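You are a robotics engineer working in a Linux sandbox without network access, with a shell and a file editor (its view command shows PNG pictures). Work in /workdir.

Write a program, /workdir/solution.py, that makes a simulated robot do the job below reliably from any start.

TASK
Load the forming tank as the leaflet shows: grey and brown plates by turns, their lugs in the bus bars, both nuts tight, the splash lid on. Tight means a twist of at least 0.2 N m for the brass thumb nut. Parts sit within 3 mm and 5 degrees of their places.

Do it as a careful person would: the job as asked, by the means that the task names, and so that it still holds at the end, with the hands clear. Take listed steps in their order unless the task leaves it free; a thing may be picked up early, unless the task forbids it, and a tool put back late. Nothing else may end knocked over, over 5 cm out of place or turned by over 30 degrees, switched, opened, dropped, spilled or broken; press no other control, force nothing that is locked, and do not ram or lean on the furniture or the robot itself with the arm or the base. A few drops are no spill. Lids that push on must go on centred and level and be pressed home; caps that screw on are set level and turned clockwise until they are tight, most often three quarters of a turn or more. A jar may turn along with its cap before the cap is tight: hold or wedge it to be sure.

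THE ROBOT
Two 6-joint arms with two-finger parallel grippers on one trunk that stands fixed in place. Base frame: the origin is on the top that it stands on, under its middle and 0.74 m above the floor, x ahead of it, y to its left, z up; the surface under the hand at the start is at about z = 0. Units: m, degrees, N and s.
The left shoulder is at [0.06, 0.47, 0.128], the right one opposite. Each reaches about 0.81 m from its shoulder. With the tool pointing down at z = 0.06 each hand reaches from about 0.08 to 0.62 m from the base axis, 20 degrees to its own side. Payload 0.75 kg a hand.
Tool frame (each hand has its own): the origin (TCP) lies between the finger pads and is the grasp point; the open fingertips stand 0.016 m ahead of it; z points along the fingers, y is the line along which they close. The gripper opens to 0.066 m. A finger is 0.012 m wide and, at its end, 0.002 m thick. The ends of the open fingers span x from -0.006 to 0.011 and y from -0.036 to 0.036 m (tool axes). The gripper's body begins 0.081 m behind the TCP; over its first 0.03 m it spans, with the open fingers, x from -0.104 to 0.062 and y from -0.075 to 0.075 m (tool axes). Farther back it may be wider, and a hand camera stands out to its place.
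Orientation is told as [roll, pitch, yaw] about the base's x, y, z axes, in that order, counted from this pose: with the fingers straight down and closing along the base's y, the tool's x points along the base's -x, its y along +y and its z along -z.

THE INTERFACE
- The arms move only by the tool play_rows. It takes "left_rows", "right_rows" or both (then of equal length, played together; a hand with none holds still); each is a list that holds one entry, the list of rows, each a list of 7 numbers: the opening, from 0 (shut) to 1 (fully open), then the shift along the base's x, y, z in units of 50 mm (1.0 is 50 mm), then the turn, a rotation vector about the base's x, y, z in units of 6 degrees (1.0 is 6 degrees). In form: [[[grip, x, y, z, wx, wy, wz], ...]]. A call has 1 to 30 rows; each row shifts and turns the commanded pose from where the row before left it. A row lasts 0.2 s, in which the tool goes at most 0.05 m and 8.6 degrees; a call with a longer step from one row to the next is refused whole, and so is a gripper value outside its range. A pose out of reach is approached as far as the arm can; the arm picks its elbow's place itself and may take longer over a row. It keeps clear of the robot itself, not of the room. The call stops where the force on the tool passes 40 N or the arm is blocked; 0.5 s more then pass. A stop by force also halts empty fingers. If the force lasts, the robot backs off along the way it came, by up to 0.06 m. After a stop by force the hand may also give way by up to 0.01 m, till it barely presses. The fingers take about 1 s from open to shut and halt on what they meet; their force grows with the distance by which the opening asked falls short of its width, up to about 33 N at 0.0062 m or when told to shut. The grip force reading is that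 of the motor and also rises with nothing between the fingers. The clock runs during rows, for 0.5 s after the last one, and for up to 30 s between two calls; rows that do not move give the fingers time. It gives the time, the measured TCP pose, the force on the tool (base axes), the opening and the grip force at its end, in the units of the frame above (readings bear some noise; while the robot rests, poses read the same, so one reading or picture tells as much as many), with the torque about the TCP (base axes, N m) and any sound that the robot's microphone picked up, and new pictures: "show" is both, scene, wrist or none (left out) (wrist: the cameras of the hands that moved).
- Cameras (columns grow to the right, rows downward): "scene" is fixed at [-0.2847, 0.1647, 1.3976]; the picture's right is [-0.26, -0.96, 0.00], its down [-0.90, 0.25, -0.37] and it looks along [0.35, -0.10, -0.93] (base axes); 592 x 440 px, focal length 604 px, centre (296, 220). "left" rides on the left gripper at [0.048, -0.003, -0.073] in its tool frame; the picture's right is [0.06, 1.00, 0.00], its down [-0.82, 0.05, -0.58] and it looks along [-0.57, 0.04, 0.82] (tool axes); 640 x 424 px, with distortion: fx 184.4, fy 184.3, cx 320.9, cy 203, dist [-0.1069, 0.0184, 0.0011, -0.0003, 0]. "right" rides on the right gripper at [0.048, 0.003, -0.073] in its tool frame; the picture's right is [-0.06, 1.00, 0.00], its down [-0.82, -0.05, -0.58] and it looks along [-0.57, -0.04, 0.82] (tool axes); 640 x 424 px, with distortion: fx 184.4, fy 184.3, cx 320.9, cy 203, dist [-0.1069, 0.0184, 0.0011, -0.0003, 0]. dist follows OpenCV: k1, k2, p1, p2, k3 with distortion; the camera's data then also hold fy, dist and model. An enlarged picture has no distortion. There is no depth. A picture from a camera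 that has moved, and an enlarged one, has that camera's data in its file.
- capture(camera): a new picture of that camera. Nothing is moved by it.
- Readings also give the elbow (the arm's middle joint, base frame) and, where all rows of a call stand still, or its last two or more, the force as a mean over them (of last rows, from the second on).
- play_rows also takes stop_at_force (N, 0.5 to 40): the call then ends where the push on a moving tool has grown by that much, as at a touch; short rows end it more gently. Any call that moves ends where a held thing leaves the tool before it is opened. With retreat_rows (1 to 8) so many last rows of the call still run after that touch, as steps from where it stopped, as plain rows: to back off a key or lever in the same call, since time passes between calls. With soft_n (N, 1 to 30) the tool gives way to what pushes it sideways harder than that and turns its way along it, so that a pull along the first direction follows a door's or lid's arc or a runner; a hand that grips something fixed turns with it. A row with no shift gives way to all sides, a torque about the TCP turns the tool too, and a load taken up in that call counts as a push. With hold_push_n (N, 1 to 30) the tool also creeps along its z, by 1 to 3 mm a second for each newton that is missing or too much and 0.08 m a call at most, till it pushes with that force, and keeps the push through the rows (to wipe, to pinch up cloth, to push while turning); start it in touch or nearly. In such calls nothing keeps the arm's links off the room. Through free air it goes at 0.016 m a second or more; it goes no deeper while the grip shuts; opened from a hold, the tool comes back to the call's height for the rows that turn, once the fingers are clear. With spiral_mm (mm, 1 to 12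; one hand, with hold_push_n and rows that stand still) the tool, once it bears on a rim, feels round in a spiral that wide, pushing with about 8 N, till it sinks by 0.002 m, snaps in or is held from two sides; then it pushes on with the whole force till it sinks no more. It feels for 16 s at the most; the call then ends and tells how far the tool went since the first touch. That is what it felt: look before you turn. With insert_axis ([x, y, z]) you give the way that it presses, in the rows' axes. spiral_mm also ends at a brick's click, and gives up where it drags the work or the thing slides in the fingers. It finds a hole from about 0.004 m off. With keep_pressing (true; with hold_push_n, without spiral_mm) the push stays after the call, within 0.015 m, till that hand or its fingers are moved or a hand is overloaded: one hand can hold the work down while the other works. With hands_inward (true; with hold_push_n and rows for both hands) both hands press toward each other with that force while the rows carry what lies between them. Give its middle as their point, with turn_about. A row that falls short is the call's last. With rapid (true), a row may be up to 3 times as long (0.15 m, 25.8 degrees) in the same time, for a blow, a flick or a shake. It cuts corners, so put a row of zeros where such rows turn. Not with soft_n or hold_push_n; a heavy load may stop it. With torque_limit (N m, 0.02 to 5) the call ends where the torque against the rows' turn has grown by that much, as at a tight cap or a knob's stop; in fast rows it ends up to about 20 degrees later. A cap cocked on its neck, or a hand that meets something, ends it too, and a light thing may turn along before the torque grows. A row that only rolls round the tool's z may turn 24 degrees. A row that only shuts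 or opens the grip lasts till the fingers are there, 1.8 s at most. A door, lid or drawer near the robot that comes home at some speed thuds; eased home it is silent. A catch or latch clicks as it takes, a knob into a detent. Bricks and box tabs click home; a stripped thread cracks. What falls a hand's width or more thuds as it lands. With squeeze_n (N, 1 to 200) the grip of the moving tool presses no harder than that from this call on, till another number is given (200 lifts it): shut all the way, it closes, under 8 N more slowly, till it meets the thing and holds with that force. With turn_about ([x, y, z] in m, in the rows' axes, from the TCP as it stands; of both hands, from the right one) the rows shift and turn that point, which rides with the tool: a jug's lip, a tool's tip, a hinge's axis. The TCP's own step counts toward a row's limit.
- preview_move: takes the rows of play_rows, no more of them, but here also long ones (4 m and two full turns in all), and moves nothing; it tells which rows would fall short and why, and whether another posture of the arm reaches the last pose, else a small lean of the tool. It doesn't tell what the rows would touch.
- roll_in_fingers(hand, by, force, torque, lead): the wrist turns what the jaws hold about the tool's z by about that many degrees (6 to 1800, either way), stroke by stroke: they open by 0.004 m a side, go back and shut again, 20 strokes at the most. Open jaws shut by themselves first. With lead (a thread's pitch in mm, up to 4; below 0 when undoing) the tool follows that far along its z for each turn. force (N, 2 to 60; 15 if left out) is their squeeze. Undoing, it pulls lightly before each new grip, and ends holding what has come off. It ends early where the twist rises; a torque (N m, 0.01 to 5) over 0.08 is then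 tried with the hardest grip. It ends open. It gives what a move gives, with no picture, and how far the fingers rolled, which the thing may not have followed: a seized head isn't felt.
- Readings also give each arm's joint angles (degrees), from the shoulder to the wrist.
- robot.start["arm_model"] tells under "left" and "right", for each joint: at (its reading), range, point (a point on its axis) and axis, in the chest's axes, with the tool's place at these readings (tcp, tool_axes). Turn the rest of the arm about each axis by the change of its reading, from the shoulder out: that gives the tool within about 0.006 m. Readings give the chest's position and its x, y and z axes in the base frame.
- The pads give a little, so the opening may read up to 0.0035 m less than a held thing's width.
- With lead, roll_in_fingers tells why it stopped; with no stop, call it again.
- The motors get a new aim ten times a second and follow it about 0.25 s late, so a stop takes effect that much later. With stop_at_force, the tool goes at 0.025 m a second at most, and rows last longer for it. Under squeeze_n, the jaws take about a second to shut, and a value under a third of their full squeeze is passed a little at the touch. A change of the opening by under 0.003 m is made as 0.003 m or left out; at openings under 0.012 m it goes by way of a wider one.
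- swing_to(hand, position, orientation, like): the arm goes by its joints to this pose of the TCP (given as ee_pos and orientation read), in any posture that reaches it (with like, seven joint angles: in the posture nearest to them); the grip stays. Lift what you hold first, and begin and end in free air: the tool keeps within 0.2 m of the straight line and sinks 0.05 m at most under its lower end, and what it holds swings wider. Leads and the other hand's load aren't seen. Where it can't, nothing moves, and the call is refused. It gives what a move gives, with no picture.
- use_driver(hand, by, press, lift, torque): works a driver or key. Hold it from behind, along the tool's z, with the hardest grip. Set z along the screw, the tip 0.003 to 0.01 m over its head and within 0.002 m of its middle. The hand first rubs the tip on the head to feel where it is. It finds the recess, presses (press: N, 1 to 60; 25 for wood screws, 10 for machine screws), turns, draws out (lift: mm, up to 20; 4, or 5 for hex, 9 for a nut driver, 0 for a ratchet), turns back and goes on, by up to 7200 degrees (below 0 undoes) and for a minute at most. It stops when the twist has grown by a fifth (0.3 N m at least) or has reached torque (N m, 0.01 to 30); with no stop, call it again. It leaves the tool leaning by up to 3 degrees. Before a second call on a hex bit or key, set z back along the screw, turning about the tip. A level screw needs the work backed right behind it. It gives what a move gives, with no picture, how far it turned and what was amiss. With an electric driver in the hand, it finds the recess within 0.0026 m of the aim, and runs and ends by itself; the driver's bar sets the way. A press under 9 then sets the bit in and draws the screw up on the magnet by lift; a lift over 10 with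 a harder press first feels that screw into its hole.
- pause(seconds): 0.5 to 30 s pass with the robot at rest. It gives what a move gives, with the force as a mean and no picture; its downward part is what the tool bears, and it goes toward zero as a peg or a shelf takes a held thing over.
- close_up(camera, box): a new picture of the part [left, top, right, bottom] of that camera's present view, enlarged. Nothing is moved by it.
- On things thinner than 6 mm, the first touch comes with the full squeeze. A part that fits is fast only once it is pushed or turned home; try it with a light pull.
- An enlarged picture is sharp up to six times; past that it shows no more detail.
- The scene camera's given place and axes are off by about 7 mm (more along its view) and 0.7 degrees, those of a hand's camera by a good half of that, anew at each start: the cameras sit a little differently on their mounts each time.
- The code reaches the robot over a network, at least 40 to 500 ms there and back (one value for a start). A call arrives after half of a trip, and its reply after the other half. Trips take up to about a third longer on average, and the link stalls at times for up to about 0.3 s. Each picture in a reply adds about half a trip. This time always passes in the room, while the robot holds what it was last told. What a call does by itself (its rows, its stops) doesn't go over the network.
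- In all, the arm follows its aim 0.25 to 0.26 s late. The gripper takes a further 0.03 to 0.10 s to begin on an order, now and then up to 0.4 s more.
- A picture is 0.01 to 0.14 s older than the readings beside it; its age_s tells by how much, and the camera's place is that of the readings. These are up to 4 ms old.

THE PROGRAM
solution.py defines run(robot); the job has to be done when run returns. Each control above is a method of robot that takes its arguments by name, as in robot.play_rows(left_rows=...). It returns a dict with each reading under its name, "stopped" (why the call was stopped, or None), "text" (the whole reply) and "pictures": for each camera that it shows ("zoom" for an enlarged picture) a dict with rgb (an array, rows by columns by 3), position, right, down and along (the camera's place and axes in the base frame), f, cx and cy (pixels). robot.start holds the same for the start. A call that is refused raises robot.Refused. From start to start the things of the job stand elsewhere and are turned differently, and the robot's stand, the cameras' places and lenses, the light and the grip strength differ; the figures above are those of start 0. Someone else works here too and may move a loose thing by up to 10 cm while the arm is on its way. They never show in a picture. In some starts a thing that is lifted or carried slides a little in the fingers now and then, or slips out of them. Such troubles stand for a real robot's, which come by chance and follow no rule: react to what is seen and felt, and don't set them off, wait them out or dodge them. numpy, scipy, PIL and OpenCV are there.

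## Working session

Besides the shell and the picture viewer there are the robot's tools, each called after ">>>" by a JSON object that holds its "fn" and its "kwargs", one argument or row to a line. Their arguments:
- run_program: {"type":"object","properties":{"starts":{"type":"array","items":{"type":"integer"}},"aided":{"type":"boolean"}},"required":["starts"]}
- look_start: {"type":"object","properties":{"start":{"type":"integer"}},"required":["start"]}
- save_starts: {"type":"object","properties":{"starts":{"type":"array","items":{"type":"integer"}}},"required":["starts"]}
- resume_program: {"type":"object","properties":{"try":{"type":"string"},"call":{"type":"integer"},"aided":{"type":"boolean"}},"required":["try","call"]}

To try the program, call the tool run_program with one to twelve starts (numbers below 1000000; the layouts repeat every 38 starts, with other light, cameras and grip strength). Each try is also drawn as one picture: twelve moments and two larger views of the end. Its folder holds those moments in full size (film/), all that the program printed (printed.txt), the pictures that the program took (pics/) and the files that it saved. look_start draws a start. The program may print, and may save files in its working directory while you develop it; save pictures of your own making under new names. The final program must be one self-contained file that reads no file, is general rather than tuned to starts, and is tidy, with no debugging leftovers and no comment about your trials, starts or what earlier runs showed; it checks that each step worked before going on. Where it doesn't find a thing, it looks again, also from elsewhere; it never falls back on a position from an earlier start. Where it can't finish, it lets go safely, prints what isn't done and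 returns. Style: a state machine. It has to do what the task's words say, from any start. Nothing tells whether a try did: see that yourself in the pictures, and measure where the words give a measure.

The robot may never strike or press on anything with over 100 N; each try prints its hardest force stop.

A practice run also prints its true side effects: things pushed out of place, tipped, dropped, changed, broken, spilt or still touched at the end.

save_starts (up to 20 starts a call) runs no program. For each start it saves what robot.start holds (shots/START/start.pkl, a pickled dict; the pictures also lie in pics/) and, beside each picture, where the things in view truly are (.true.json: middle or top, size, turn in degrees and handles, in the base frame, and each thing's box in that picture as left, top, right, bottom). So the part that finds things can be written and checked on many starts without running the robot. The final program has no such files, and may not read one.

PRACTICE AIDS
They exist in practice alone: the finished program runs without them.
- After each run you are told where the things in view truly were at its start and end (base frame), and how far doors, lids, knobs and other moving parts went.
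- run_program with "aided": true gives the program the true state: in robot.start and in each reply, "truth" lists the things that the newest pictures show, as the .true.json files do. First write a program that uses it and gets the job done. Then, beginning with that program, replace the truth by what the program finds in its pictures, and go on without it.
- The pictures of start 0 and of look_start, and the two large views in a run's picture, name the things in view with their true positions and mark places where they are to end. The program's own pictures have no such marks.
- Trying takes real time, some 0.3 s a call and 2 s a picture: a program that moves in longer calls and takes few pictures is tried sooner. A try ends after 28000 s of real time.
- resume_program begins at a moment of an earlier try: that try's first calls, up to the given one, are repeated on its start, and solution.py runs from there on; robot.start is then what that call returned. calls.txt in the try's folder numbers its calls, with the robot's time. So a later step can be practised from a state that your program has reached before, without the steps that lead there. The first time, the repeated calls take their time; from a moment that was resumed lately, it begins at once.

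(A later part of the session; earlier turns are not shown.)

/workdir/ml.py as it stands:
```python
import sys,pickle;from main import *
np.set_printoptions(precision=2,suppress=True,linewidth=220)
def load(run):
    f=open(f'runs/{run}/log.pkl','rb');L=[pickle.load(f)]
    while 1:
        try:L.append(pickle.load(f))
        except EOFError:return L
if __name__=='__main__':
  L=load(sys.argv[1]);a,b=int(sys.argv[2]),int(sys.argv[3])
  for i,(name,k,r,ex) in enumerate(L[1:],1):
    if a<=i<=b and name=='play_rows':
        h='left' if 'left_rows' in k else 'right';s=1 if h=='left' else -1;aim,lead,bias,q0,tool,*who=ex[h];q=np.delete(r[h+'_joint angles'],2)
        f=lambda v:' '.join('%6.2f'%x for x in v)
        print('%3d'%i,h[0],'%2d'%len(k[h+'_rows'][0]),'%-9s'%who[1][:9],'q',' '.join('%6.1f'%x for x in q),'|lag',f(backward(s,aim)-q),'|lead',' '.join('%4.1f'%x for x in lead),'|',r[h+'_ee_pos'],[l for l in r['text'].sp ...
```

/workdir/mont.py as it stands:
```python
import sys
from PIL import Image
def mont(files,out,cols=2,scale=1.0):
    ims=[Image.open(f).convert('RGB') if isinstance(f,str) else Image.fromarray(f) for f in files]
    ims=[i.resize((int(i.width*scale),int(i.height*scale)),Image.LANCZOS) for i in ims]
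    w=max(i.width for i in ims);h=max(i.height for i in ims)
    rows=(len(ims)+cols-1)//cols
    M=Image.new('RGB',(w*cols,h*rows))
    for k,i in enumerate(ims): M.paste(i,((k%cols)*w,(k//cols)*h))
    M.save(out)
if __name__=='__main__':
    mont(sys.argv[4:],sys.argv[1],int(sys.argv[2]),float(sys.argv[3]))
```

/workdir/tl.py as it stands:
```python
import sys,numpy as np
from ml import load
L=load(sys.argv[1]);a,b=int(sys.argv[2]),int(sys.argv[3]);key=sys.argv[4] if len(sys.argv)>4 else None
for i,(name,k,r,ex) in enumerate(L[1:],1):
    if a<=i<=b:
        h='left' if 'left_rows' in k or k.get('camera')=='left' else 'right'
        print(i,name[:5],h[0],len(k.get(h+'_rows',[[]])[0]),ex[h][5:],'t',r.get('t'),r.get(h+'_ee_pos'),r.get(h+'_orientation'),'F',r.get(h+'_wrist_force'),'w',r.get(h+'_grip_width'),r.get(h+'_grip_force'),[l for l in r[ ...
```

>>> {"fn": "run_program", "kwargs": {
  "starts": [51,54,48,43,56,59,53,47,60,62,39,44],
  "aided": true
}}

```text
start 51: the program ran to its end; ended at 1354 s after 812 calls; force stops 0; side effects: none; picture: runs/027_start51/film.png
truly, at the start (base frame, m): small negative plate middle [0.255, 0.356, 0.058], turned -90.0 degrees; small negative plate middle [0.255, 0.325, 0.058], turned 90.0 degrees; small negative plate middle [0.255, 0.288, 0.058], turned -90.0 degrees; small negative plate middle [0.255, 0.254, 0.058], turned 90.0 degrees; small negative plate middle [0.255, 0.223, 0.058], turned -90.0 degrees; small positive plate middle [0.255, -0.171, 0.058], turned -90.0 degrees; small positive plate middle [0.255, -0.202, 0.058], turned 90.0 degrees; small positive plate middle [0.255, -0.239, 0.058], turned -90.0 degrees; small positive plate middle [0.255, -0.273, 0.058], turned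 90.0 degrees; red bus bar middle [0.071, -0.233, 0.008], turned -85.0 degrees; blue bus bar middle [0.089, 0.255, 0.008], turned 111.0 degrees; splash lid middle [0.111, 0.044, 0.02], turned -103.0 degrees; brass thumb nut middle [0.2, -0.328, 0.008], turned 180.0 degrees; brass thumb nut middle [0.251, -0.373, 0.008], turned 129.0 degrees; tank leaflet middle [0.506, 0.152, 0.133], turned -83.0 degrees
truly, at the end (base frame, m): small negative plate middle [0.26, 0.03, 0.06], turned -90.0 degrees; small negative plate middle [0.26, 0.093, 0.06], turned -90.0 degrees; small negative plate middle [0.26, -0.034, 0.06], turned -90.0 degrees; small negative plate middle [0.261, 0.062, 0.06], turned -90.0 degrees; small negative plate middle [0.261, -0.002, 0.06], turned -90.0 degrees; small positive plate middle [0.259, 0.014, 0.06], turned 90.0 degrees; small positive plate middle [0.259, 0.046, 0.06], turned 90.0 degrees; small positive plate middle [0.259, -0.018, 0.06], turned 90.0 degrees; small positive plate middle [0.261, 0.077, 0.06], turned 90.0 degrees; red bus bar middle [0.233, 0.03, 0.111], turned -90.0 degrees; blue bus bar middle [0.287, 0.03, 0.111], turned 90.0 degrees; splash lid middle [0.261, 0.028, 0.112], turned -90.0 degrees; brass thumb nut middle [0.233, -0.061, 0.126], turned 106.0 degrees; brass thumb nut middle [0.287, 0.121, 0.126], turned -115.0 degrees; tank leaflet middle [0.506, 0.152, 0.133], turned -83.0 degrees
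  STOPPED 51 play_rows stopped in row 4 (left hand): the held thing left the tool; the commanded pose is now the measured one
[51 114s] Trouble: the grey plate has slipped from the fingers
[383 666s] Trouble: the red bar is gone from where it lay
  STOPPED 555 play_rows stopped in row 1 (right hand): the held thing left the tool; the commanded pose is now the measured one
[555 963s] Trouble: the brass nut has slipped from the fingers
[742 1260s] SLID 3.5 0.59 0.67 [ 0.3  0.2  0.2 -1.  -8.1  1. ]
[758 1282s] Trouble: the green lid cannot be lined up
[812 1353s] The tank is loaded.
real 2028 s, in calls 1600 s, cpu 206 s, calls 812, cal [260.64  26.97  -0.59   1.13   1.12  -1.51  -2.94   0.71   1.81   1.53   1.26  -1.25  -4.58   1.76   2.01]

start 54: the program ran to its end; ended at 1211 s after 752 calls; force stops 0; side effects: none; picture: runs/027_start54/film.png
truly, at the start (base frame, m): small negative plate middle [0.305, 0.256, 0.058], turned -90.0 degrees; small negative plate middle [0.305, 0.225, 0.058], turned 90.0 degrees; small negative plate middle [0.305, 0.188, 0.058], turned -90.0 degrees; small negative plate middle [0.305, 0.154, 0.058], turned 90.0 degrees; small negative plate middle [0.305, 0.123, 0.058], turned -90.0 degrees; small positive plate middle [0.305, -0.271, 0.058], turned -90.0 degrees; small positive plate middle [0.305, -0.302, 0.058], turned 90.0 degrees; small positive plate middle [0.305, -0.339, 0.058], turned -90.0 degrees; small positive plate middle [0.305, -0.373, 0.058], turned 90.0 degrees; red bus bar middle [0.087, -0.193, 0.008], turned -59.0 degrees; blue bus bar middle [0.151, 0.174, 0.008], turned 68.0 degrees; splash lid middle [0.194, -0.027, 0.02], turned -98.0 degrees; brass thumb nut middle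 [0.275, -0.528, 0.008], turned 37.0 degrees; brass thumb nut middle [0.393, -0.452, 0.008], turned 138.0 degrees
truly, at the end (base frame, m): small negative plate middle [0.309, -0.039, 0.06], turned -90.0 degrees; small negative plate middle [0.311, -0.006, 0.06], turned -90.0 degrees; small negative plate middle [0.31, -0.102, 0.06], turned -90.0 degrees; small negative plate middle [0.31, -0.07, 0.06], turned -90.0 degrees; small negative plate middle [0.31, -0.134, 0.06], turned -90.0 degrees; small positive plate middle [0.31, -0.054, 0.06], turned 90.0 degrees; small positive plate middle [0.309, -0.086, 0.06], turned 90.0 degrees; small positive plate middle [0.311, -0.118, 0.06], turned 90.0 degrees; small positive plate middle [0.309, -0.023, 0.06], turned 90.0 degrees; red bus bar middle [0.283, -0.07, 0.111], turned -90.0 degrees; blue bus bar middle [0.337, -0.07, 0.111], turned 90.0 degrees; splash lid middle [0.31, -0.07, 0.112], turned -90.0 degrees; brass thumb nut middle [0.283, -0.161, 0.126], turned 139.0 degrees; brass thumb nut middle [0.337, 0.021, 0.126], turned -154.0 degrees; tank leaflet middle [0.605, -0.001, 0.133], turned -94.0 degrees
[4 6s] Trouble: the left hand does not see the tank
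[262 450s] SLID 3.5 0.62 0.69 [-1.5 -1.3  4.   1.1  0.8 -2.3]
[379 629s] Trouble: the blue bar is gone from where it lay
[718 1164s] SLID 3.5 0.66 0.76 [-1.8  0.2  0.  -0.1  2.2 -0.4]
[752 1211s] The tank is loaded.
real 1911 s, in calls 1453 s, cpu 217 s, calls 752, cal [312.97 -72.18   0.15  -2.91  -1.12   0.69   8.1   -1.3    0.77   0.02  -0.14  -0.01  -0.64  -0.66   1.85]

start 48: the program ran to its end; ended at 1090 s after 642 calls; force stops 1, the hardest at 40 N; side effects: none; picture: runs/027_start48/film.png
truly, at the start (base frame, m): small negative plate middle [0.205, 0.357, 0.058], turned -90.0 degrees; small negative plate middle [0.205, 0.325, 0.058], turned 90.0 degrees; small negative plate middle [0.205, 0.289, 0.058], turned -90.0 degrees; small negative plate middle [0.205, 0.255, 0.058], turned 90.0 degrees; small negative plate middle [0.205, 0.223, 0.058], turned -90.0 degrees; small positive plate middle [0.205, -0.17, 0.058], turned -90.0 degrees; small positive plate middle [0.205, -0.202, 0.058], turned 90.0 degrees; small positive plate middle [0.205, -0.238, 0.058], turned -90.0 degrees; small positive plate middle [0.205, -0.272, 0.058], turned 90.0 degrees; red bus bar middle [0.05, -0.216, 0.008], turned -58.0 degrees; blue bus bar middle [0.007, 0.254, 0.008], turned -47.0 degrees; splash lid middle [0.108, -0.011, 0.02], turned -81.0 degrees; brass thumb nut middle [0.257, -0.344, 0.008], turned -59.0 degrees; brass thumb nut middle [0.307, -0.339, 0.008], turned 19.0 degrees; tank leaflet middle [0.421, -0.047, 0.133], turned -104.0 degrees
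truly, at the end (base frame, m): small negative plate middle [0.211, 0.03, 0.06], turned -90.0 degrees; small negative plate middle [0.209, 0.094, 0.06], turned -90.0 degrees; small negative plate middle [0.209, -0.002, 0.06], turned -90.0 degrees; small negative plate middle [0.209, 0.062, 0.06], turned -90.0 degrees; small negative plate middle [0.21, -0.034, 0.06], turned -90.0 degrees; small positive plate middle [0.21, 0.014, 0.06], turned 90.0 degrees; small positive plate middle [0.209, 0.046, 0.06], turned 90.0 degrees; small positive plate middle [0.211, -0.019, 0.06], turned 90.0 degrees; small positive plate middle [0.211, 0.077, 0.06], turned 90.0 degrees; red bus bar middle [0.183, 0.03, 0.111], turned -90.0 degrees; blue bus bar middle [0.236, 0.03, 0.111], turned -90.0 degrees; splash lid middle [0.21, 0.029, 0.112], turned -90.0 degrees; brass thumb nut middle [0.183, -0.061, 0.126], turned -117.0 degrees; brass thumb nut middle [0.237, 0.121, 0.126], turned 17.0 degrees; tank leaflet middle [0.421, -0.047, 0.133], turned -104.0 degrees
[293 504s] Trouble: the blue bar is gone from where it lay
  STOPPED 372 play_rows stopped in row 1 (right hand): the force on the tool passed its limit at 40 N (the readings are from after the stop); the commanded pose is now the me
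[642 1090s] The tank is loaded.
real 1691 s, in calls 1344 s, cpu 167 s, calls 642, cal [210.77  29.75  -0.17  -0.04   0.34  -0.48   0.06   0.28  -1.23  -1.28  -0.4   -0.68   3.1    0.89   0.33]

start 43: the program ran to its end; ended at 1201 s after 644 calls; force stops 0; side effects: none; picture: runs/027_start43/film.png
truly, at the start (base frame, m): small negative plate middle [0.305, 0.306, 0.058], turned -90.0 degrees; small negative plate middle [0.305, 0.275, 0.058], turned 90.0 degrees; small negative plate middle [0.305, 0.238, 0.058], turned -90.0 degrees; small negative plate middle [0.305, 0.204, 0.058], turned 90.0 degrees; small negative plate middle [0.305, 0.173, 0.058], turned -90.0 degrees; small positive plate middle [0.305, -0.221, 0.058], turned -90.0 degrees; small positive plate middle [0.305, -0.252, 0.058], turned 90.0 degrees; small positive plate middle [0.305, -0.289, 0.058], turned -90.0 degrees; small positive plate middle [0.305, -0.323, 0.058], turned 90.0 degrees; red bus bar middle [0.095, -0.251, 0.008], turned 116.0 degrees; blue bus bar middle [0.102, 0.132, 0.008], turned 85.0 degrees; splash lid middle [0.162, 0.01, 0.02], turned 93.0 degrees; brass thumb nut middle [0.22, -0.475, 0.008], turned 72.0 degrees; brass thumb nut middle [0.214, -0.357, 0.008], turned -175.0 degrees; tank leaflet middle [0.516, -0.017, 0.133], turned -100.0 degrees
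truly, at the end (base frame, m): small negative plate middle [0.31, -0.021, 0.06], turned -90.0 degrees; small negative plate middle [0.311, 0.044, 0.06], turned -90.0 degrees; small negative plate middle [0.31, -0.053, 0.06], turned -90.0 degrees; small negative plate middle [0.31, 0.011, 0.06], turned -90.0 degrees; small negative plate middle [0.311, -0.084, 0.06], turned -90.0 degrees; small positive plate middle [0.311, -0.036, 0.06], turned 90.0 degrees; small positive plate middle [0.31, -0.004, 0.06], turned 90.0 degrees; small positive plate middle [0.311, -0.068, 0.06], turned 90.0 degrees; small positive plate middle [0.31, 0.028, 0.06], turned 90.0 degrees; red bus bar middle [0.283, -0.02, 0.111], turned 90.0 degrees; blue bus bar middle [0.337, -0.021, 0.111], turned 90.0 degrees; splash lid middle [0.31, -0.02, 0.112], turned 90.0 degrees; brass thumb nut middle [0.283, -0.111, 0.126], turned -95.0 degrees; brass thumb nut middle [0.337, 0.071, 0.126], turned 73.0 degrees; tank leaflet middle [0.516, -0.017, 0.133], turned -100.0 degrees
[644 1201s] The tank is loaded.
real 1819 s, in calls 1437 s, cpu 177 s, calls 644, cal [310.49 -22.91  -0.59   0.38  -0.16  -0.48   0.51  -1.     2.13   0.09   0.45  -0.81  -1.83   1.93   2.72]

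start 56: the program ran to its end; ended at 588 s after 368 calls; force stops 0; side effects: none; picture: runs/027_start56/film.png
truly, at the start (base frame, m): small negative plate middle [0.255, 0.356, 0.058], turned -90.0 degrees; small negative plate middle [0.255, 0.325, 0.058], turned 90.0 degrees; small negative plate middle [0.255, 0.288, 0.058], turned -90.0 degrees; small negative plate middle [0.255, 0.254, 0.058], turned 90.0 degrees; small negative plate middle [0.255, 0.223, 0.058], turned -90.0 degrees; small positive plate middle [0.255, -0.171, 0.058], turned -90.0 degrees; small positive plate middle [0.255, -0.202, 0.058], turned 90.0 degrees; small positive plate middle [0.255, -0.239, 0.058], turned -90.0 degrees; small positive plate middle [0.255, -0.273, 0.058], turned 90.0 degrees; red bus bar middle [0.086, -0.301, 0.008], turned -28.0 degrees; blue bus bar middle [0.023, 0.2, 0.008], turned -13.0 degrees; splash lid middle [0.162, 0.002, 0.02], turned -86.0 degrees; brass thumb nut middle [0.216, -0.34, 0.008], turned -152.0 degrees; brass thumb nut middle [0.313, -0.336, 0.008], turned -117.0 degrees; tank leaflet middle [0.522, -0.025, 0.133], turned -100.0 degrees
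truly, at the end (base frame, m): small negative plate middle [0.26, 0.03, 0.06], turned -90.0 degrees; small negative plate middle [0.261, 0.094, 0.06], turned -90.0 degrees; small negative plate middle [0.26, -0.035, 0.06], turned -90.0 degrees; small negative plate middle [0.261, 0.062, 0.06], turned -90.0 degrees; small negative plate middle [0.26, -0.003, 0.06], turned -90.0 degrees; small positive plate middle [0.259, 0.014, 0.06], turned 90.0 degrees; small positive plate middle [0.26, 0.046, 0.06], turned 90.0 degrees; small positive plate middle [0.259, -0.018, 0.06], turned 90.0 degrees; small positive plate middle [0.261, 0.078, 0.06], turned 90.0 degrees; red bus bar middle [0.086, -0.301, 0.008], turned -28.0 degrees; blue bus bar middle [0.032, 0.279, 0.008], turned -23.0 degrees; splash lid middle [0.162, 0.002, 0.02], turned -86.0 degrees; brass thumb nut middle [0.216, -0.34, 0.008], turned -152.0 degrees; brass thumb nut middle [0.313, -0.336, 0.008], turned -117.0 degrees; tank leaflet middle [0.522, -0.025, 0.133], turned -100.0 degrees
[308 461s] Trouble: the blue bar is gone from where it lay
  STOPPED 323 play_rows stopped in row 4 (left hand): the held thing left the tool; the commanded pose is now the measured one
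[323 488s] Trouble: the blue bar has slipped from the fingers
[330 502s] Trouble: the blue bar is gone from where it lay
[337 518s] Trouble: the blue bar is gone from where it lay
[344 534s] Trouble: the blue bar is gone from where it lay
[351 550s] Trouble: the blue bar is gone from where it lay
[358 565s] Trouble: the blue bar is gone from where it lay
[365 580s] Trouble: the blue bar is gone from where it lay
[368 588s] Not done: blue bar, red bar, nut on the blue bar, nut on the red bar, splash lid
real 1157 s, in calls 800 s, cpu 141 s, calls 368, cal [260.9   32.13   0.     0.08  -0.53   0.23  -1.11   0.14   0.19  -0.29  -0.45   0.03   2.22  -1.11  -1.67]

start 59: the program ran to its end; ended at 1142 s after 722 calls; force stops 1, the hardest at 52 N; side effects: none; picture: runs/027_start59/film.png
truly, at the start (base frame, m): small negative plate middle [0.305, 0.356, 0.058], turned -90.0 degrees; small negative plate middle [0.305, 0.325, 0.058], turned 90.0 degrees; small negative plate middle [0.305, 0.288, 0.058], turned -90.0 degrees; small negative plate middle [0.305, 0.254, 0.058], turned 90.0 degrees; small negative plate middle [0.305, 0.223, 0.058], turned -90.0 degrees; small positive plate middle [0.305, -0.171, 0.058], turned -90.0 degrees; small positive plate middle [0.305, -0.202, 0.058], turned 90.0 degrees; small positive plate middle [0.305, -0.239, 0.058], turned -90.0 degrees; small positive plate middle [0.305, -0.273, 0.058], turned 90.0 degrees; red bus bar middle [0.145, -0.103, 0.008], turned -86.0 degrees; blue bus bar middle [0.05, 0.228, 0.008], turned 67.0 degrees; splash lid middle [0.216, -0.034, 0.02], turned -83.0 degrees; brass thumb nut middle [0.219, -0.304, 0.008], turned -103.0 degrees; brass thumb nut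 middle [0.444, -0.431, 0.008], turned 39.0 degrees; tank leaflet middle [0.54, 0.08, 0.133], turned -94.0 degrees
truly, at the end (base frame, m): small negative plate middle [0.31, 0.03, 0.06], turned -90.0 degrees; small negative plate middle [0.31, 0.094, 0.06], turned -90.0 degrees; small negative plate middle [0.309, -0.003, 0.06], turned -90.0 degrees; small negative plate middle [0.311, 0.061, 0.06], turned -90.0 degrees; small negative plate middle [0.31, -0.034, 0.06], turned -90.0 degrees; small positive plate middle [0.311, 0.014, 0.06], turned 90.0 degrees; small positive plate middle [0.311, 0.046, 0.06], turned 90.0 degrees; small positive plate middle [0.311, -0.018, 0.06], turned 90.0 degrees; small positive plate middle [0.311, 0.077, 0.06], turned 90.0 degrees; red bus bar middle [0.283, 0.03, 0.111], turned -90.0 degrees; blue bus bar middle [0.337, 0.03, 0.111], turned 90.0 degrees; splash lid middle [0.309, 0.029, 0.112], turned -90.0 degrees; brass thumb nut middle [0.337, 0.121, 0.126], turned 177.0 degrees; brass thumb nut middle [0.283, -0.061, 0.126], turned 107.0 degrees; tank leaflet middle [0.54, 0.08, 0.133], turned -94.0 degrees
  STOPPED 438 play_rows stopped in row 1 (right hand): the force on the tool passed its limit at 52 N (the readings are from after the stop); the commanded pose is now the me
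[438 690s] Trouble: the brass nut was missed by the fingers
[722 1142s] The tank is loaded.
real 1843 s, in calls 1366 s, cpu 219 s, calls 722, cal [303.64  29.96  -0.47   0.3    0.03  -0.33  -0.6    1.97  -2.74  -1.25  -0.92   0.32   2.85   2.     0.22]

start 53: the program ran to its end; ended at 989 s after 615 calls; force stops 0; side effects: none; picture: runs/027_start53/film.png
truly, at the start (base frame, m): small negative plate middle [0.255, 0.306, 0.058], turned -90.0 degrees; small negative plate middle [0.255, 0.275, 0.058], turned 90.0 degrees; small negative plate middle [0.255, 0.238, 0.058], turned -90.0 degrees; small negative plate middle [0.255, 0.204, 0.058], turned 90.0 degrees; small negative plate middle [0.255, 0.173, 0.058], turned -90.0 degrees; small positive plate middle [0.255, -0.221, 0.058], turned -90.0 degrees; small positive plate middle [0.255, -0.252, 0.058], turned 90.0 degrees; small positive plate middle [0.255, -0.289, 0.058], turned -90.0 degrees; small positive plate middle [0.255, -0.323, 0.058], turned 90.0 degrees; red bus bar middle [0.048, -0.168, 0.008], turned -61.0 degrees; blue bus bar middle [0.08, 0.239, 0.008], turned 114.0 degrees; splash lid middle [0.151, -0.08, 0.02], turned -89.0 degrees; brass thumb nut middle [0.186, -0.368, 0.008], turned -52.0 degrees; brass thumb nut middle [0.247, -0.413, 0.008], turned 133.0 degrees; tank leaflet middle [0.497, 0.039, 0.133], turned -104.0 degrees
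truly, at the end (base frame, m): small negative plate middle [0.261, -0.02, 0.06], turned -89.0 degrees; small negative plate middle [0.261, 0.044, 0.06], turned -90.0 degrees; small negative plate middle [0.261, -0.052, 0.06], turned -90.0 degrees; small negative plate middle [0.261, 0.012, 0.06], turned -90.0 degrees; small negative plate middle [0.26, -0.084, 0.06], turned -91.0 degrees; small positive plate middle [0.261, -0.036, 0.06], turned 90.0 degrees; small positive plate middle [0.26, -0.005, 0.06], turned 90.0 degrees; small positive plate middle [0.26, -0.069, 0.06], turned 90.0 degrees; small positive plate middle [0.26, 0.028, 0.06], turned 90.0 degrees; red bus bar middle [0.233, -0.02, 0.111], turned -90.0 degrees; blue bus bar middle [0.287, -0.021, 0.111], turned 90.0 degrees; splash lid middle [0.259, -0.019, 0.112], turned 90.0 degrees; brass thumb nut middle [0.233, -0.111, 0.126], turned 78.0 degrees; brass thumb nut middle [0.287, 0.071, 0.126], turned 18.0 degrees; tank leaflet middle [0.497, 0.039, 0.133], turned -104.0 degrees
[240 376s] SLID 10 0.59 0.64 [ 0.1 -1.9  0.6  1.7  0.5  0.1]
[323 506s] SLID 3.5 0.83 0.88 [-3.2  0.1  0.8 -0.  -0.4 -0.1]
[615 989s] The tank is loaded.
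real 1635 s, in calls 1232 s, cpu 181 s, calls 615, cal [256.82 -19.47   0.36  -0.55   0.24  -0.44   0.2    2.24   1.39   0.54   0.45  -0.71  -1.04   0.92   0.82]

start 47: the program ran to its end; ended at 1066 s after 682 calls; force stops 0; side effects: none; picture: runs/027_start47/film.png
truly, at the start (base frame, m): small negative plate middle [0.305, 0.356, 0.058], turned -90.0 degrees; small negative plate middle [0.305, 0.325, 0.058], turned 90.0 degrees; small negative plate middle [0.305, 0.288, 0.058], turned -90.0 degrees; small negative plate middle [0.305, 0.254, 0.058], turned 90.0 degrees; small negative plate middle [0.305, 0.223, 0.058], turned -90.0 degrees; small positive plate middle [0.305, -0.171, 0.058], turned -90.0 degrees; small positive plate middle [0.305, -0.202, 0.058], turned 90.0 degrees; small positive plate middle [0.305, -0.239, 0.058], turned -90.0 degrees; small positive plate middle [0.305, -0.273, 0.058], turned 90.0 degrees; red bus bar middle [0.123, -0.169, 0.008], turned 122.0 degrees; blue bus bar middle [0.091, 0.221, 0.008], turned -122.0 degrees; splash lid middle [0.219, 0.119, 0.02], turned -94.0 degrees; brass thumb nut middle [0.289, -0.345, 0.008], turned 38.0 degrees; brass thumb nut middle [0.45, -0.361, 0.008], turned -103.0 degrees; tank leaflet middle [0.544, -0.032, 0.133], turned -85.0 degrees
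truly, at the end (base frame, m): small negative plate middle [0.311, 0.029, 0.06], turned -90.0 degrees; small negative plate middle [0.31, 0.094, 0.06], turned -90.0 degrees; small negative plate middle [0.311, -0.003, 0.06], turned -90.0 degrees; small negative plate middle [0.31, 0.061, 0.06], turned -90.0 degrees; small negative plate middle [0.309, -0.034, 0.06], turned -90.0 degrees; small positive plate middle [0.311, 0.014, 0.06], turned 90.0 degrees; small positive plate middle [0.31, 0.046, 0.06], turned 90.0 degrees; small positive plate middle [0.31, -0.018, 0.06], turned 90.0 degrees; small positive plate middle [0.31, 0.078, 0.06], turned 90.0 degrees; red bus bar middle [0.284, 0.03, 0.111], turned 90.0 degrees; blue bus bar middle [0.337, 0.03, 0.111], turned -90.0 degrees; splash lid middle [0.311, 0.029, 0.112], turned -90.0 degrees; brass thumb nut middle [0.283, -0.061, 0.126], turned 108.0 degrees; brass thumb nut middle [0.337, 0.121, 0.126], turned -70.0 degrees; tank leaflet middle [0.544, -0.032, 0.133], turned -85.0 degrees
  STOPPED 200 play_rows stopped in row 5 (right hand): the held thing left the tool; the commanded pose is now the measured one
[200 336s] Trouble: the brown plate has slipped from the fingers
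[305 494s] SLID 3.5 0.64 0.69 [ 2.8 -0.6 -0.7  0.1  0.2 -0.9]
[682 1066s] The tank is loaded.
real 1774 s, in calls 1300 s, cpu 216 s, calls 682, cal [311.72  26.37  -0.55   0.14  -0.27  -0.25   0.81  -0.97   0.52   0.01   0.04  -0.71  -1.88   1.7    3.22]

start 60: the program ran to its end; ended at 947 s after 617 calls; force stops 0; side effects: none; picture: runs/027_start60/film.png
truly, at the start (base frame, m): small negative plate middle [0.255, 0.306, 0.058], turned -90.0 degrees; small negative plate middle [0.255, 0.275, 0.058], turned 90.0 degrees; small negative plate middle [0.255, 0.238, 0.058], turned -90.0 degrees; small negative plate middle [0.255, 0.204, 0.058], turned 90.0 degrees; small negative plate middle [0.255, 0.173, 0.058], turned -90.0 degrees; small positive plate middle [0.255, -0.221, 0.058], turned -90.0 degrees; small positive plate middle [0.255, -0.252, 0.058], turned 90.0 degrees; small positive plate middle [0.255, -0.289, 0.058], turned -90.0 degrees; small positive plate middle [0.255, -0.323, 0.058], turned 90.0 degrees; red bus bar middle [0.044, -0.164, 0.008], turned -125.0 degrees; blue bus bar middle [0.103, 0.205, 0.008], turned 78.0 degrees; splash lid middle [0.163, -0.065, 0.02], turned -88.0 degrees; brass thumb nut middle [0.092, -0.317, 0.008], turned -91.0 degrees; brass thumb nut middle [0.292, -0.435, 0.008], turned -128.0 degrees; tank leaflet middle [0.495, -0.138, 0.133], turned -102.0 degrees
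truly, at the end (base frame, m): small negative plate middle [0.261, -0.02, 0.06], turned -90.0 degrees; small negative plate middle [0.26, 0.044, 0.06], turned -90.0 degrees; small negative plate middle [0.261, -0.053, 0.06], turned -90.0 degrees; small negative plate middle [0.26, 0.011, 0.06], turned -90.0 degrees; small negative plate middle [0.26, -0.084, 0.06], turned -90.0 degrees; small positive plate middle [0.26, -0.036, 0.06], turned 90.0 degrees; small positive plate middle [0.261, -0.004, 0.06], turned 90.0 degrees; small positive plate middle [0.26, -0.068, 0.06], turned 90.0 degrees; small positive plate middle [0.26, 0.028, 0.06], turned 90.0 degrees; red bus bar middle [0.233, -0.021, 0.111], turned -90.0 degrees; blue bus bar middle [0.286, -0.02, 0.111], turned 90.0 degrees; splash lid middle [0.261, -0.02, 0.112], turned -90.0 degrees; brass thumb nut middle [0.233, -0.111, 0.126], turned 108.0 degrees; brass thumb nut middle [0.287, 0.071, 0.126], turned -85.0 degrees; tank leaflet middle [0.495, -0.138, 0.133], turned -102.0 degrees
[617 947s] The tank is loaded.
real 1616 s, in calls 1228 s, cpu 174 s, calls 617, cal [255.38 -19.7    0.16  -0.8   -0.12  -0.29   0.72   2.43  -0.09  -0.44  -0.2   -0.21   1.27   1.31  -0.47]

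start 62: the program ran to its end; ended at 1290 s after 692 calls; force stops 0; side effects: none; picture: runs/027_start62/film.png
truly, at the start (base frame, m): small negative plate middle [0.305, 0.356, 0.058], turned -90.0 degrees; small negative plate middle [0.305, 0.325, 0.058], turned 90.0 degrees; small negative plate middle [0.305, 0.288, 0.058], turned -90.0 degrees; small negative plate middle [0.305, 0.254, 0.058], turned 90.0 degrees; small negative plate middle [0.305, 0.223, 0.058], turned -90.0 degrees; small positive plate middle [0.305, -0.171, 0.058], turned -90.0 degrees; small positive plate middle [0.305, -0.202, 0.058], turned 90.0 degrees; small positive plate middle [0.305, -0.239, 0.058], turned -90.0 degrees; small positive plate middle [0.305, -0.273, 0.058], turned 90.0 degrees; red bus bar middle [0.16, -0.186, 0.008], turned 128.0 degrees; blue bus bar middle [0.114, 0.281, 0.008], turned -97.0 degrees; splash lid middle [0.179, 0.066, 0.02], turned -108.0 degrees; brass thumb nut middle [0.144, -0.361, 0.008], turned -23.0 degrees; brass thumb nut middle [0.325, -0.353, 0.008], turned -79.0 degrees; tank leaflet middle [0.524, 0.011, 0.133], turned -89.0 degrees
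truly, at the end (base frame, m): small negative plate middle [0.31, 0.03, 0.06], turned -90.0 degrees; small negative plate middle [0.31, 0.094, 0.06], turned -90.0 degrees; small negative plate middle [0.309, -0.002, 0.06], turned -90.0 degrees; small negative plate middle [0.311, 0.062, 0.06], turned -90.0 degrees; small negative plate middle [0.309, -0.034, 0.06], turned -90.0 degrees; small positive plate middle [0.31, 0.014, 0.06], turned 90.0 degrees; small positive plate middle [0.31, 0.046, 0.06], turned 90.0 degrees; small positive plate middle [0.311, -0.018, 0.06], turned 90.0 degrees; small positive plate middle [0.311, 0.078, 0.06], turned 90.0 degrees; red bus bar middle [0.282, 0.029, 0.111], turned 90.0 degrees; blue bus bar middle [0.336, 0.03, 0.111], turned -90.0 degrees; splash lid middle [0.309, 0.03, 0.112], turned -90.0 degrees; brass thumb nut middle [0.283, -0.061, 0.126], turned 120.0 degrees; brass thumb nut middle [0.337, 0.121, 0.126], turned -72.0 degrees; tank leaflet middle [0.524, 0.011, 0.133], turned -89.0 degrees
[113 235s] SLID 3.5 0.7 0.78 [-0.1  0.4 -0.4  0.5  4.8 -0.3]
[142 286s] SLID 3.5 0.73 0.78 [ 0.2  0.4 -1.6  0.3  3.9 -0.1]
[692 1290s] The tank is loaded.
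real 1906 s, in calls 1472 s, cpu 205 s, calls 692, cal [313.62  28.18  -0.69  -0.29   0.02  -0.38   1.85  -1.37  -0.11  -1.03  -0.73  -0.05   2.03   0.17  -4.5 ]

start 39: the program ran to its end; ended at 1013 s after 692 calls; force stops 0; side effects: none; picture: runs/027_start39/film.png
truly, at the start (base frame, m): small negative plate middle [0.305, 0.256, 0.058], turned -90.0 degrees; small negative plate middle [0.305, 0.225, 0.058], turned 90.0 degrees; small negative plate middle [0.305, 0.188, 0.058], turned -90.0 degrees; small negative plate middle [0.305, 0.154, 0.058], turned 90.0 degrees; small negative plate middle [0.305, 0.123, 0.058], turned -90.0 degrees; small positive plate middle [0.305, -0.271, 0.058], turned -90.0 degrees; small positive plate middle [0.305, -0.302, 0.058], turned 90.0 degrees; small positive plate middle [0.305, -0.339, 0.058], turned -90.0 degrees; small positive plate middle [0.305, -0.373, 0.058], turned 90.0 degrees; red bus bar middle [0.172, -0.337, 0.008], turned 76.0 degrees; blue bus bar middle [0.162, 0.272, 0.008], turned -116.0 degrees; splash lid middle [0.195, -0.103, 0.02], turned 86.0 degrees; brass thumb nut middle [0.252, -0.458, 0.008], turned -166.0 degrees; brass thumb nut middle [0.401, -0.429, 0.008], turned -104.0 degrees; tank leaflet middle [0.56, -0.044, 0.133], turned -79.0 degrees
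truly, at the end (base frame, m): small negative plate middle [0.311, -0.038, 0.06], turned -90.0 degrees; small negative plate middle [0.311, -0.006, 0.06], turned -90.0 degrees; small negative plate middle [0.31, -0.102, 0.06], turned -90.0 degrees; small negative plate middle [0.309, -0.135, 0.06], turned -90.0 degrees; small negative plate middle [0.31, -0.071, 0.06], turned -90.0 degrees; small positive plate middle [0.31, -0.086, 0.06], turned 90.0 degrees; small positive plate middle [0.31, -0.054, 0.06], turned 90.0 degrees; small positive plate middle [0.309, -0.118, 0.06], turned 90.0 degrees; small positive plate middle [0.309, -0.022, 0.06], turned 90.0 degrees; red bus bar middle [0.283, -0.07, 0.111], turned -90.0 degrees; blue bus bar middle [0.337, -0.07, 0.111], turned 90.0 degrees; splash lid middle [0.31, -0.069, 0.112], turned 90.0 degrees; brass thumb nut middle [0.283, -0.161, 0.126], turned -94.0 degrees; brass thumb nut middle [0.337, 0.021, 0.126], turned -28.0 degrees; tank leaflet middle [0.56, -0.044, 0.133], turned -79.0 degrees
[192 304s] SLID 3.5 0.72 0.77 [ 5.2  0.6 -3.8  0.7 -2.7  0.2]
[692 1013s] The tank is loaded.
real 1747 s, in calls 1313 s, cpu 204 s, calls 692, cal [305.47 -70.44  -0.66   1.61   0.37  -0.55  -3.03  -0.23  -2.32  -0.26   0.44  -0.51  -0.66   3.44   0.1 ]

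start 44: the program ran to its end; ended at 966 s after 665 calls; force stops 0; side effects: none; picture: runs/027_start44/film.png
truly, at the start (base frame, m): small negative plate middle [0.255, 0.306, 0.058], turned -90.0 degrees; small negative plate middle [0.255, 0.275, 0.058], turned 90.0 degrees; small negative plate middle [0.255, 0.238, 0.058], turned -90.0 degrees; small negative plate middle [0.255, 0.204, 0.058], turned 90.0 degrees; small negative plate middle [0.255, 0.173, 0.058], turned -90.0 degrees; small positive plate middle [0.255, -0.221, 0.058], turned -90.0 degrees; small positive plate middle [0.255, -0.252, 0.058], turned 90.0 degrees; small positive plate middle [0.255, -0.289, 0.058], turned -90.0 degrees; small positive plate middle [0.255, -0.323, 0.058], turned 90.0 degrees; red bus bar middle [0.0, -0.161, 0.008], turned -19.0 degrees; blue bus bar middle [0.02, 0.219, 0.008], turned 117.0 degrees; splash lid middle [0.117, -0.002, 0.02], turned -96.0 degrees; brass thumb nut middle [0.289, -0.391, 0.008], turned 89.0 degrees; brass thumb nut middle [0.229, -0.438, 0.008], turned -11.0 degrees; tank leaflet middle [0.533, -0.009, 0.133], turned -102.0 degrees
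truly, at the end (base frame, m): small negative plate middle [0.26, -0.021, 0.06], turned -90.0 degrees; small negative plate middle [0.26, 0.044, 0.06], turned -90.0 degrees; small negative plate middle [0.26, -0.053, 0.06], turned -90.0 degrees; small negative plate middle [0.26, 0.012, 0.06], turned -90.0 degrees; small negative plate middle [0.26, -0.084, 0.06], turned -90.0 degrees; small positive plate middle [0.261, -0.068, 0.06], turned 90.0 degrees; small positive plate middle [0.26, -0.036, 0.06], turned 90.0 degrees; small positive plate middle [0.259, -0.004, 0.06], turned 90.0 degrees; small positive plate middle [0.259, 0.028, 0.06], turned 90.0 degrees; red bus bar middle [0.233, -0.02, 0.111], turned -90.0 degrees; blue bus bar middle [0.287, -0.02, 0.111], turned 90.0 degrees; splash lid middle [0.261, -0.021, 0.112], turned -90.0 degrees; brass thumb nut middle [0.287, 0.071, 0.126], turned 80.0 degrees; brass thumb nut middle [0.233, -0.111, 0.126], turned -119.0 degrees; tank leaflet middle [0.533, -0.009, 0.133], turned -102.0 degrees
  STOPPED 55 play_rows stopped in row 6 (right hand): the held thing left the tool; the commanded pose is now the measured one
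[55 104s] Trouble: the grey plate has slipped from the fingers
[240 369s] SLID 3.5 0.68 0.73 [ 1.9 -0.2  0.1  0.6 -1.7 -0.4]
[301 446s] SLID 3.5 0.73 0.77 [ 1.6 -0.3 -0.3  0.4 -1.8 -0.4]
[340 496s] SLID 3.5 0.87 0.91 [-3.4 -0.2 -0.   0.  -0.7 -0.2]
[633 929s] SLID 3.5 0.82 0.86 [-2.8 -0.2 -1.3 -0.  -0.2  0.1]
[665 966s] The tank is loaded.
real 1665 s, in calls 1255 s, cpu 190 s, calls 665, cal [260.7  -22.64  -0.73   0.52   0.15  -0.69   0.02  -0.84   0.11  -0.48   0.21  -0.73  -0.71   2.25  -2.67]
```

```bash
cd /workdir; awk -F'[][ ]' '$2>=300 && $2<=345' runs/027_start56/log.txt | cut -c1-200; python3 tl.py 027_start56 305 338 "blue bus" | grep -v "^[0-9]* play" | cut -c1-150;  python3 mont.py v/a.png 3 0.8 runs/027_start56/fits/0308.jpg runs/027_start56/fits/031[4-7].jpg runs/027_start56/fits/032[6-9].jpg runs/027_start56/fits/0330.jpg; ls runs/027_start56/fits | awk '$1>"0300"' | tr '\n' ' '
```

```text
[300 446s] CHECK [0.74 0.7 ] [-0.4 -0.  -0.1 -0.3 -0.5  0.1]
[300 446s] lug 0.29 0.64
[304 454s] MOVE left blue bar -> blue bar 0.5 [-90.   0.   0.] 0 40
[306 459s] confirm [0.85 0.62 0.76 0.52 0.73] [1.   0.9  0.97 0.72 1.  ] [ 0.3  0.2 -0.2 -0.1 -0.2 -0.2]
[308 461s] confirm [0.1  0.12 0.18 0.08 0.11] [0. 0. 0. 0. 0.] [-24.7  19.8   0.9  -0.1  -0.1   4. ]
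[308 461s] Trouble: the blue bar is gone from where it lay
[313 471s] MOVE left blue bar -> blue bar 13.9 [-90. -28.  -0.] 180 40
[315 476s] confirm [0.84 0.71 0.58 0.67 0.5 ] [1.   1.   0.88 1.   0.7 ] [ 2.5  0.1 -1.2 -0.  -0.  -0.5]
[317 478s] confirm [0.87 0.75 0.62 0.68 0.51] [1.  1.  0.9 1.  0.7] [-3.   0.3 -0.7 -0.  -0.1 -0. ]
[321 484s] grip 0.016 [-0.4 -1.4  0.8 -0.2 -0.1  0.4] [ 3.2 -1.8 12.7]
[323 488s] Trouble: the blue bar has slipped from the fingers
[328 497s] MOVE left blue bar -> blue bar 7.3 [-90. -28.  -0.] 180 40
[330 502s] confirm [0.73 0.74 0.61 0.72 0.53] [0.13 0.   0.11 0.   0.1 ] [ 1.8  0.4 -0.3 -0.  -0.  -0.3]
[330 502s] Trouble: the blue bar is gone from where it lay
[335 512s] MOVE left blue bar -> blue bar 7.3 [-90. -28.  -0.] 180 40
[337 518s] confirm [0.79 0.7  0.59 0.7  0.52] [0.13 0.   0.13 0.   0.1 ] [ 0.9  1.  -0.2 -0.  -0.  -0.6]
[337 518s] Trouble: the blue bar is gone from where it lay
[342 528s] MOVE left blue bar -> blue bar 7.3 [-90. -28.  -0.] 180 40
[344 534s] confirm [0.77 0.74 0.64 0.68 0.52] [0.13 0.   0.11 0.   0.1 ] [ 1.3  1.1 -0.2 -0.  -0.  -0.6]
[344 534s] Trouble: the blue bar is gone from where it lay
306 captu l 0 ('look', 'confirm') t None None None F None w None None [] [([0.023, 0.2, 0.008], -13.0, 0)]
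308 captu l 0 ('look', 'confirm') t None None None F None w None None [] [([0.024, 0.252, 0.008], -12.0, 0)]
313 captu l 0 ('look', 'search') t None None None F None w None None [] [([0.025, 0.282, 0.008], -13.0, 0)]
315 captu l 0 ('look', 'confirm') t None None None F None w None None [] [([0.025, 0.282, 0.008], -13.0, 0)]
317 captu l 0 ('look', 'confirm') t None None None F None w None None [] [([0.025, 0.282, 0.008], -13.0, 0)]
328 captu l 0 ('look', 'search') t None None None F None w None None [] [([0.032, 0.279, 0.008], -23.0, 90)]
330 captu l 0 ('look', 'confirm') t None None None F None w None None [] [([0.032, 0.279, 0.008], -23.0, 90)]
335 captu l 0 ('look', 'search') t None None None F None w None None [] [([0.032, 0.279, 0.008], -23.0, 90)]
337 captu l 0 ('look', 'confirm') t None None None F None w None None [] [([0.032, 0.279, 0.008], -23.0, 90)]
0300.jpg 0304.jpg 0306.jpg 0308.jpg 0313.jpg 0315.jpg 0317.jpg 0328.jpg 0330.jpg 0335.jpg 0337.jpg 0342.jpg 0344.jpg 0349.jpg 0351.jpg 0356.jpg 0358.jpg 0363.jpg 0365.jpg 
```

View /workdir/v/a.png

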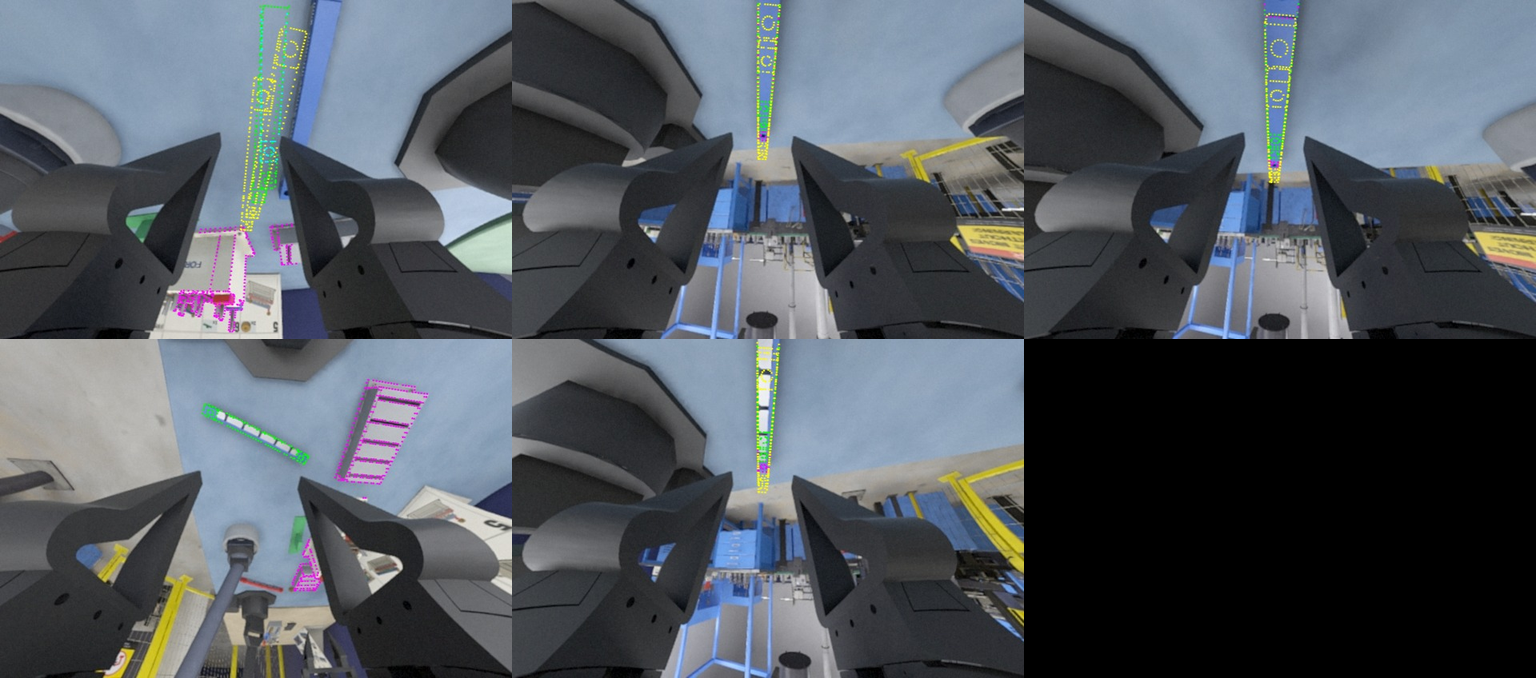

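```bash
cd /workdir && cat > v1.py <<'E'
from ml import load
import cv2,numpy as np
out=[]
for run,n,bx in(('027_start56',328,(230,60,410,180)),('027_start56',330,(230,0,410,120)),('027_start56',330,(230,90,410,210)),('027_start56',313,(230,60,410,180))):
    L=load(run);im=cv2.imdecode(list(L[n][2]['pictures'].values())[0]['rgb'],1)
    out.append(cv2.resize(im[bx[1]:bx[3],bx[0]:bx[2],::-1],None,fx=4,fy=4,interpolation=cv2.INTER_CUBIC))
cv2.imwrite('v/a.png',np.vstack([np.hstack(out[:2]),np.hstack(out[2:])]))
print([t for t in L[330][2]['truth'] if 'blue' in t['name']])
E
python3 v1.py; python3 tl.py 027_start56 319 324 | cut -c1-200; ls v | head -80 | tr '\n' ' '
```

```text
[{'name': 'blue bus bar', 'centre': [0.032, 0.279, 0.008], 'size': [0.206, 0.016, 0.016], 'yaw': -23.0, 'tilt': 90, 'foot_top_z': [0.0, 0.016]}]
319 play_ l 3 ('go', 'take') t 481.8 [0.0477, 0.2759, 0.0219] [0.5, -28.7, 167.1] F [1.1, -1.0, 3.3] w 0.0399 0.0 [] 
320 play_ l 2 ('go', 'settle') t 482.8 [0.0483, 0.2754, 0.02] [0.5, -28.6, 167.4] F [0.4, -0.2, 4.7] w 0.0397 0.1 [] 
321 play_ l 2 ('grip', 'take') t 484.3 [0.0482, 0.2749, 0.0199] [0.6, -28.7, 167.8] F [3.2, -1.8, 12.7] w 0.016 25.1 [] 
322 play_ l 5 ('go', 'lift') t 485.9 [0.0475, 0.2755, 0.072] [0.4, -28.8, 168.3] F [0.2, 0.7, -8.9] w 0.0158 25.4 [] 
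323 play_ l 4 ('go', 'drive') t 487.8 [0.0466, 0.276, 0.1688] [0.7, -28.9, 168.4] F [1.0, -0.7, 0.2] w 0.0 19.8 [] 
324 play_ l 2 ('grip', 'recover') t 489.2 [0.0466, 0.2761, 0.1688] [0.7, -28.9, 168.4] F [0.4, -0.2, -0.5] w 0.0279 0.0 [] 
a.png b.png bar.png c.png d.png l1.txt l2.txt l3_0.jpg l3_13.jpg l4_0.jpg l4_13.jpg lid.png pl1.txt pl2.txt 
```

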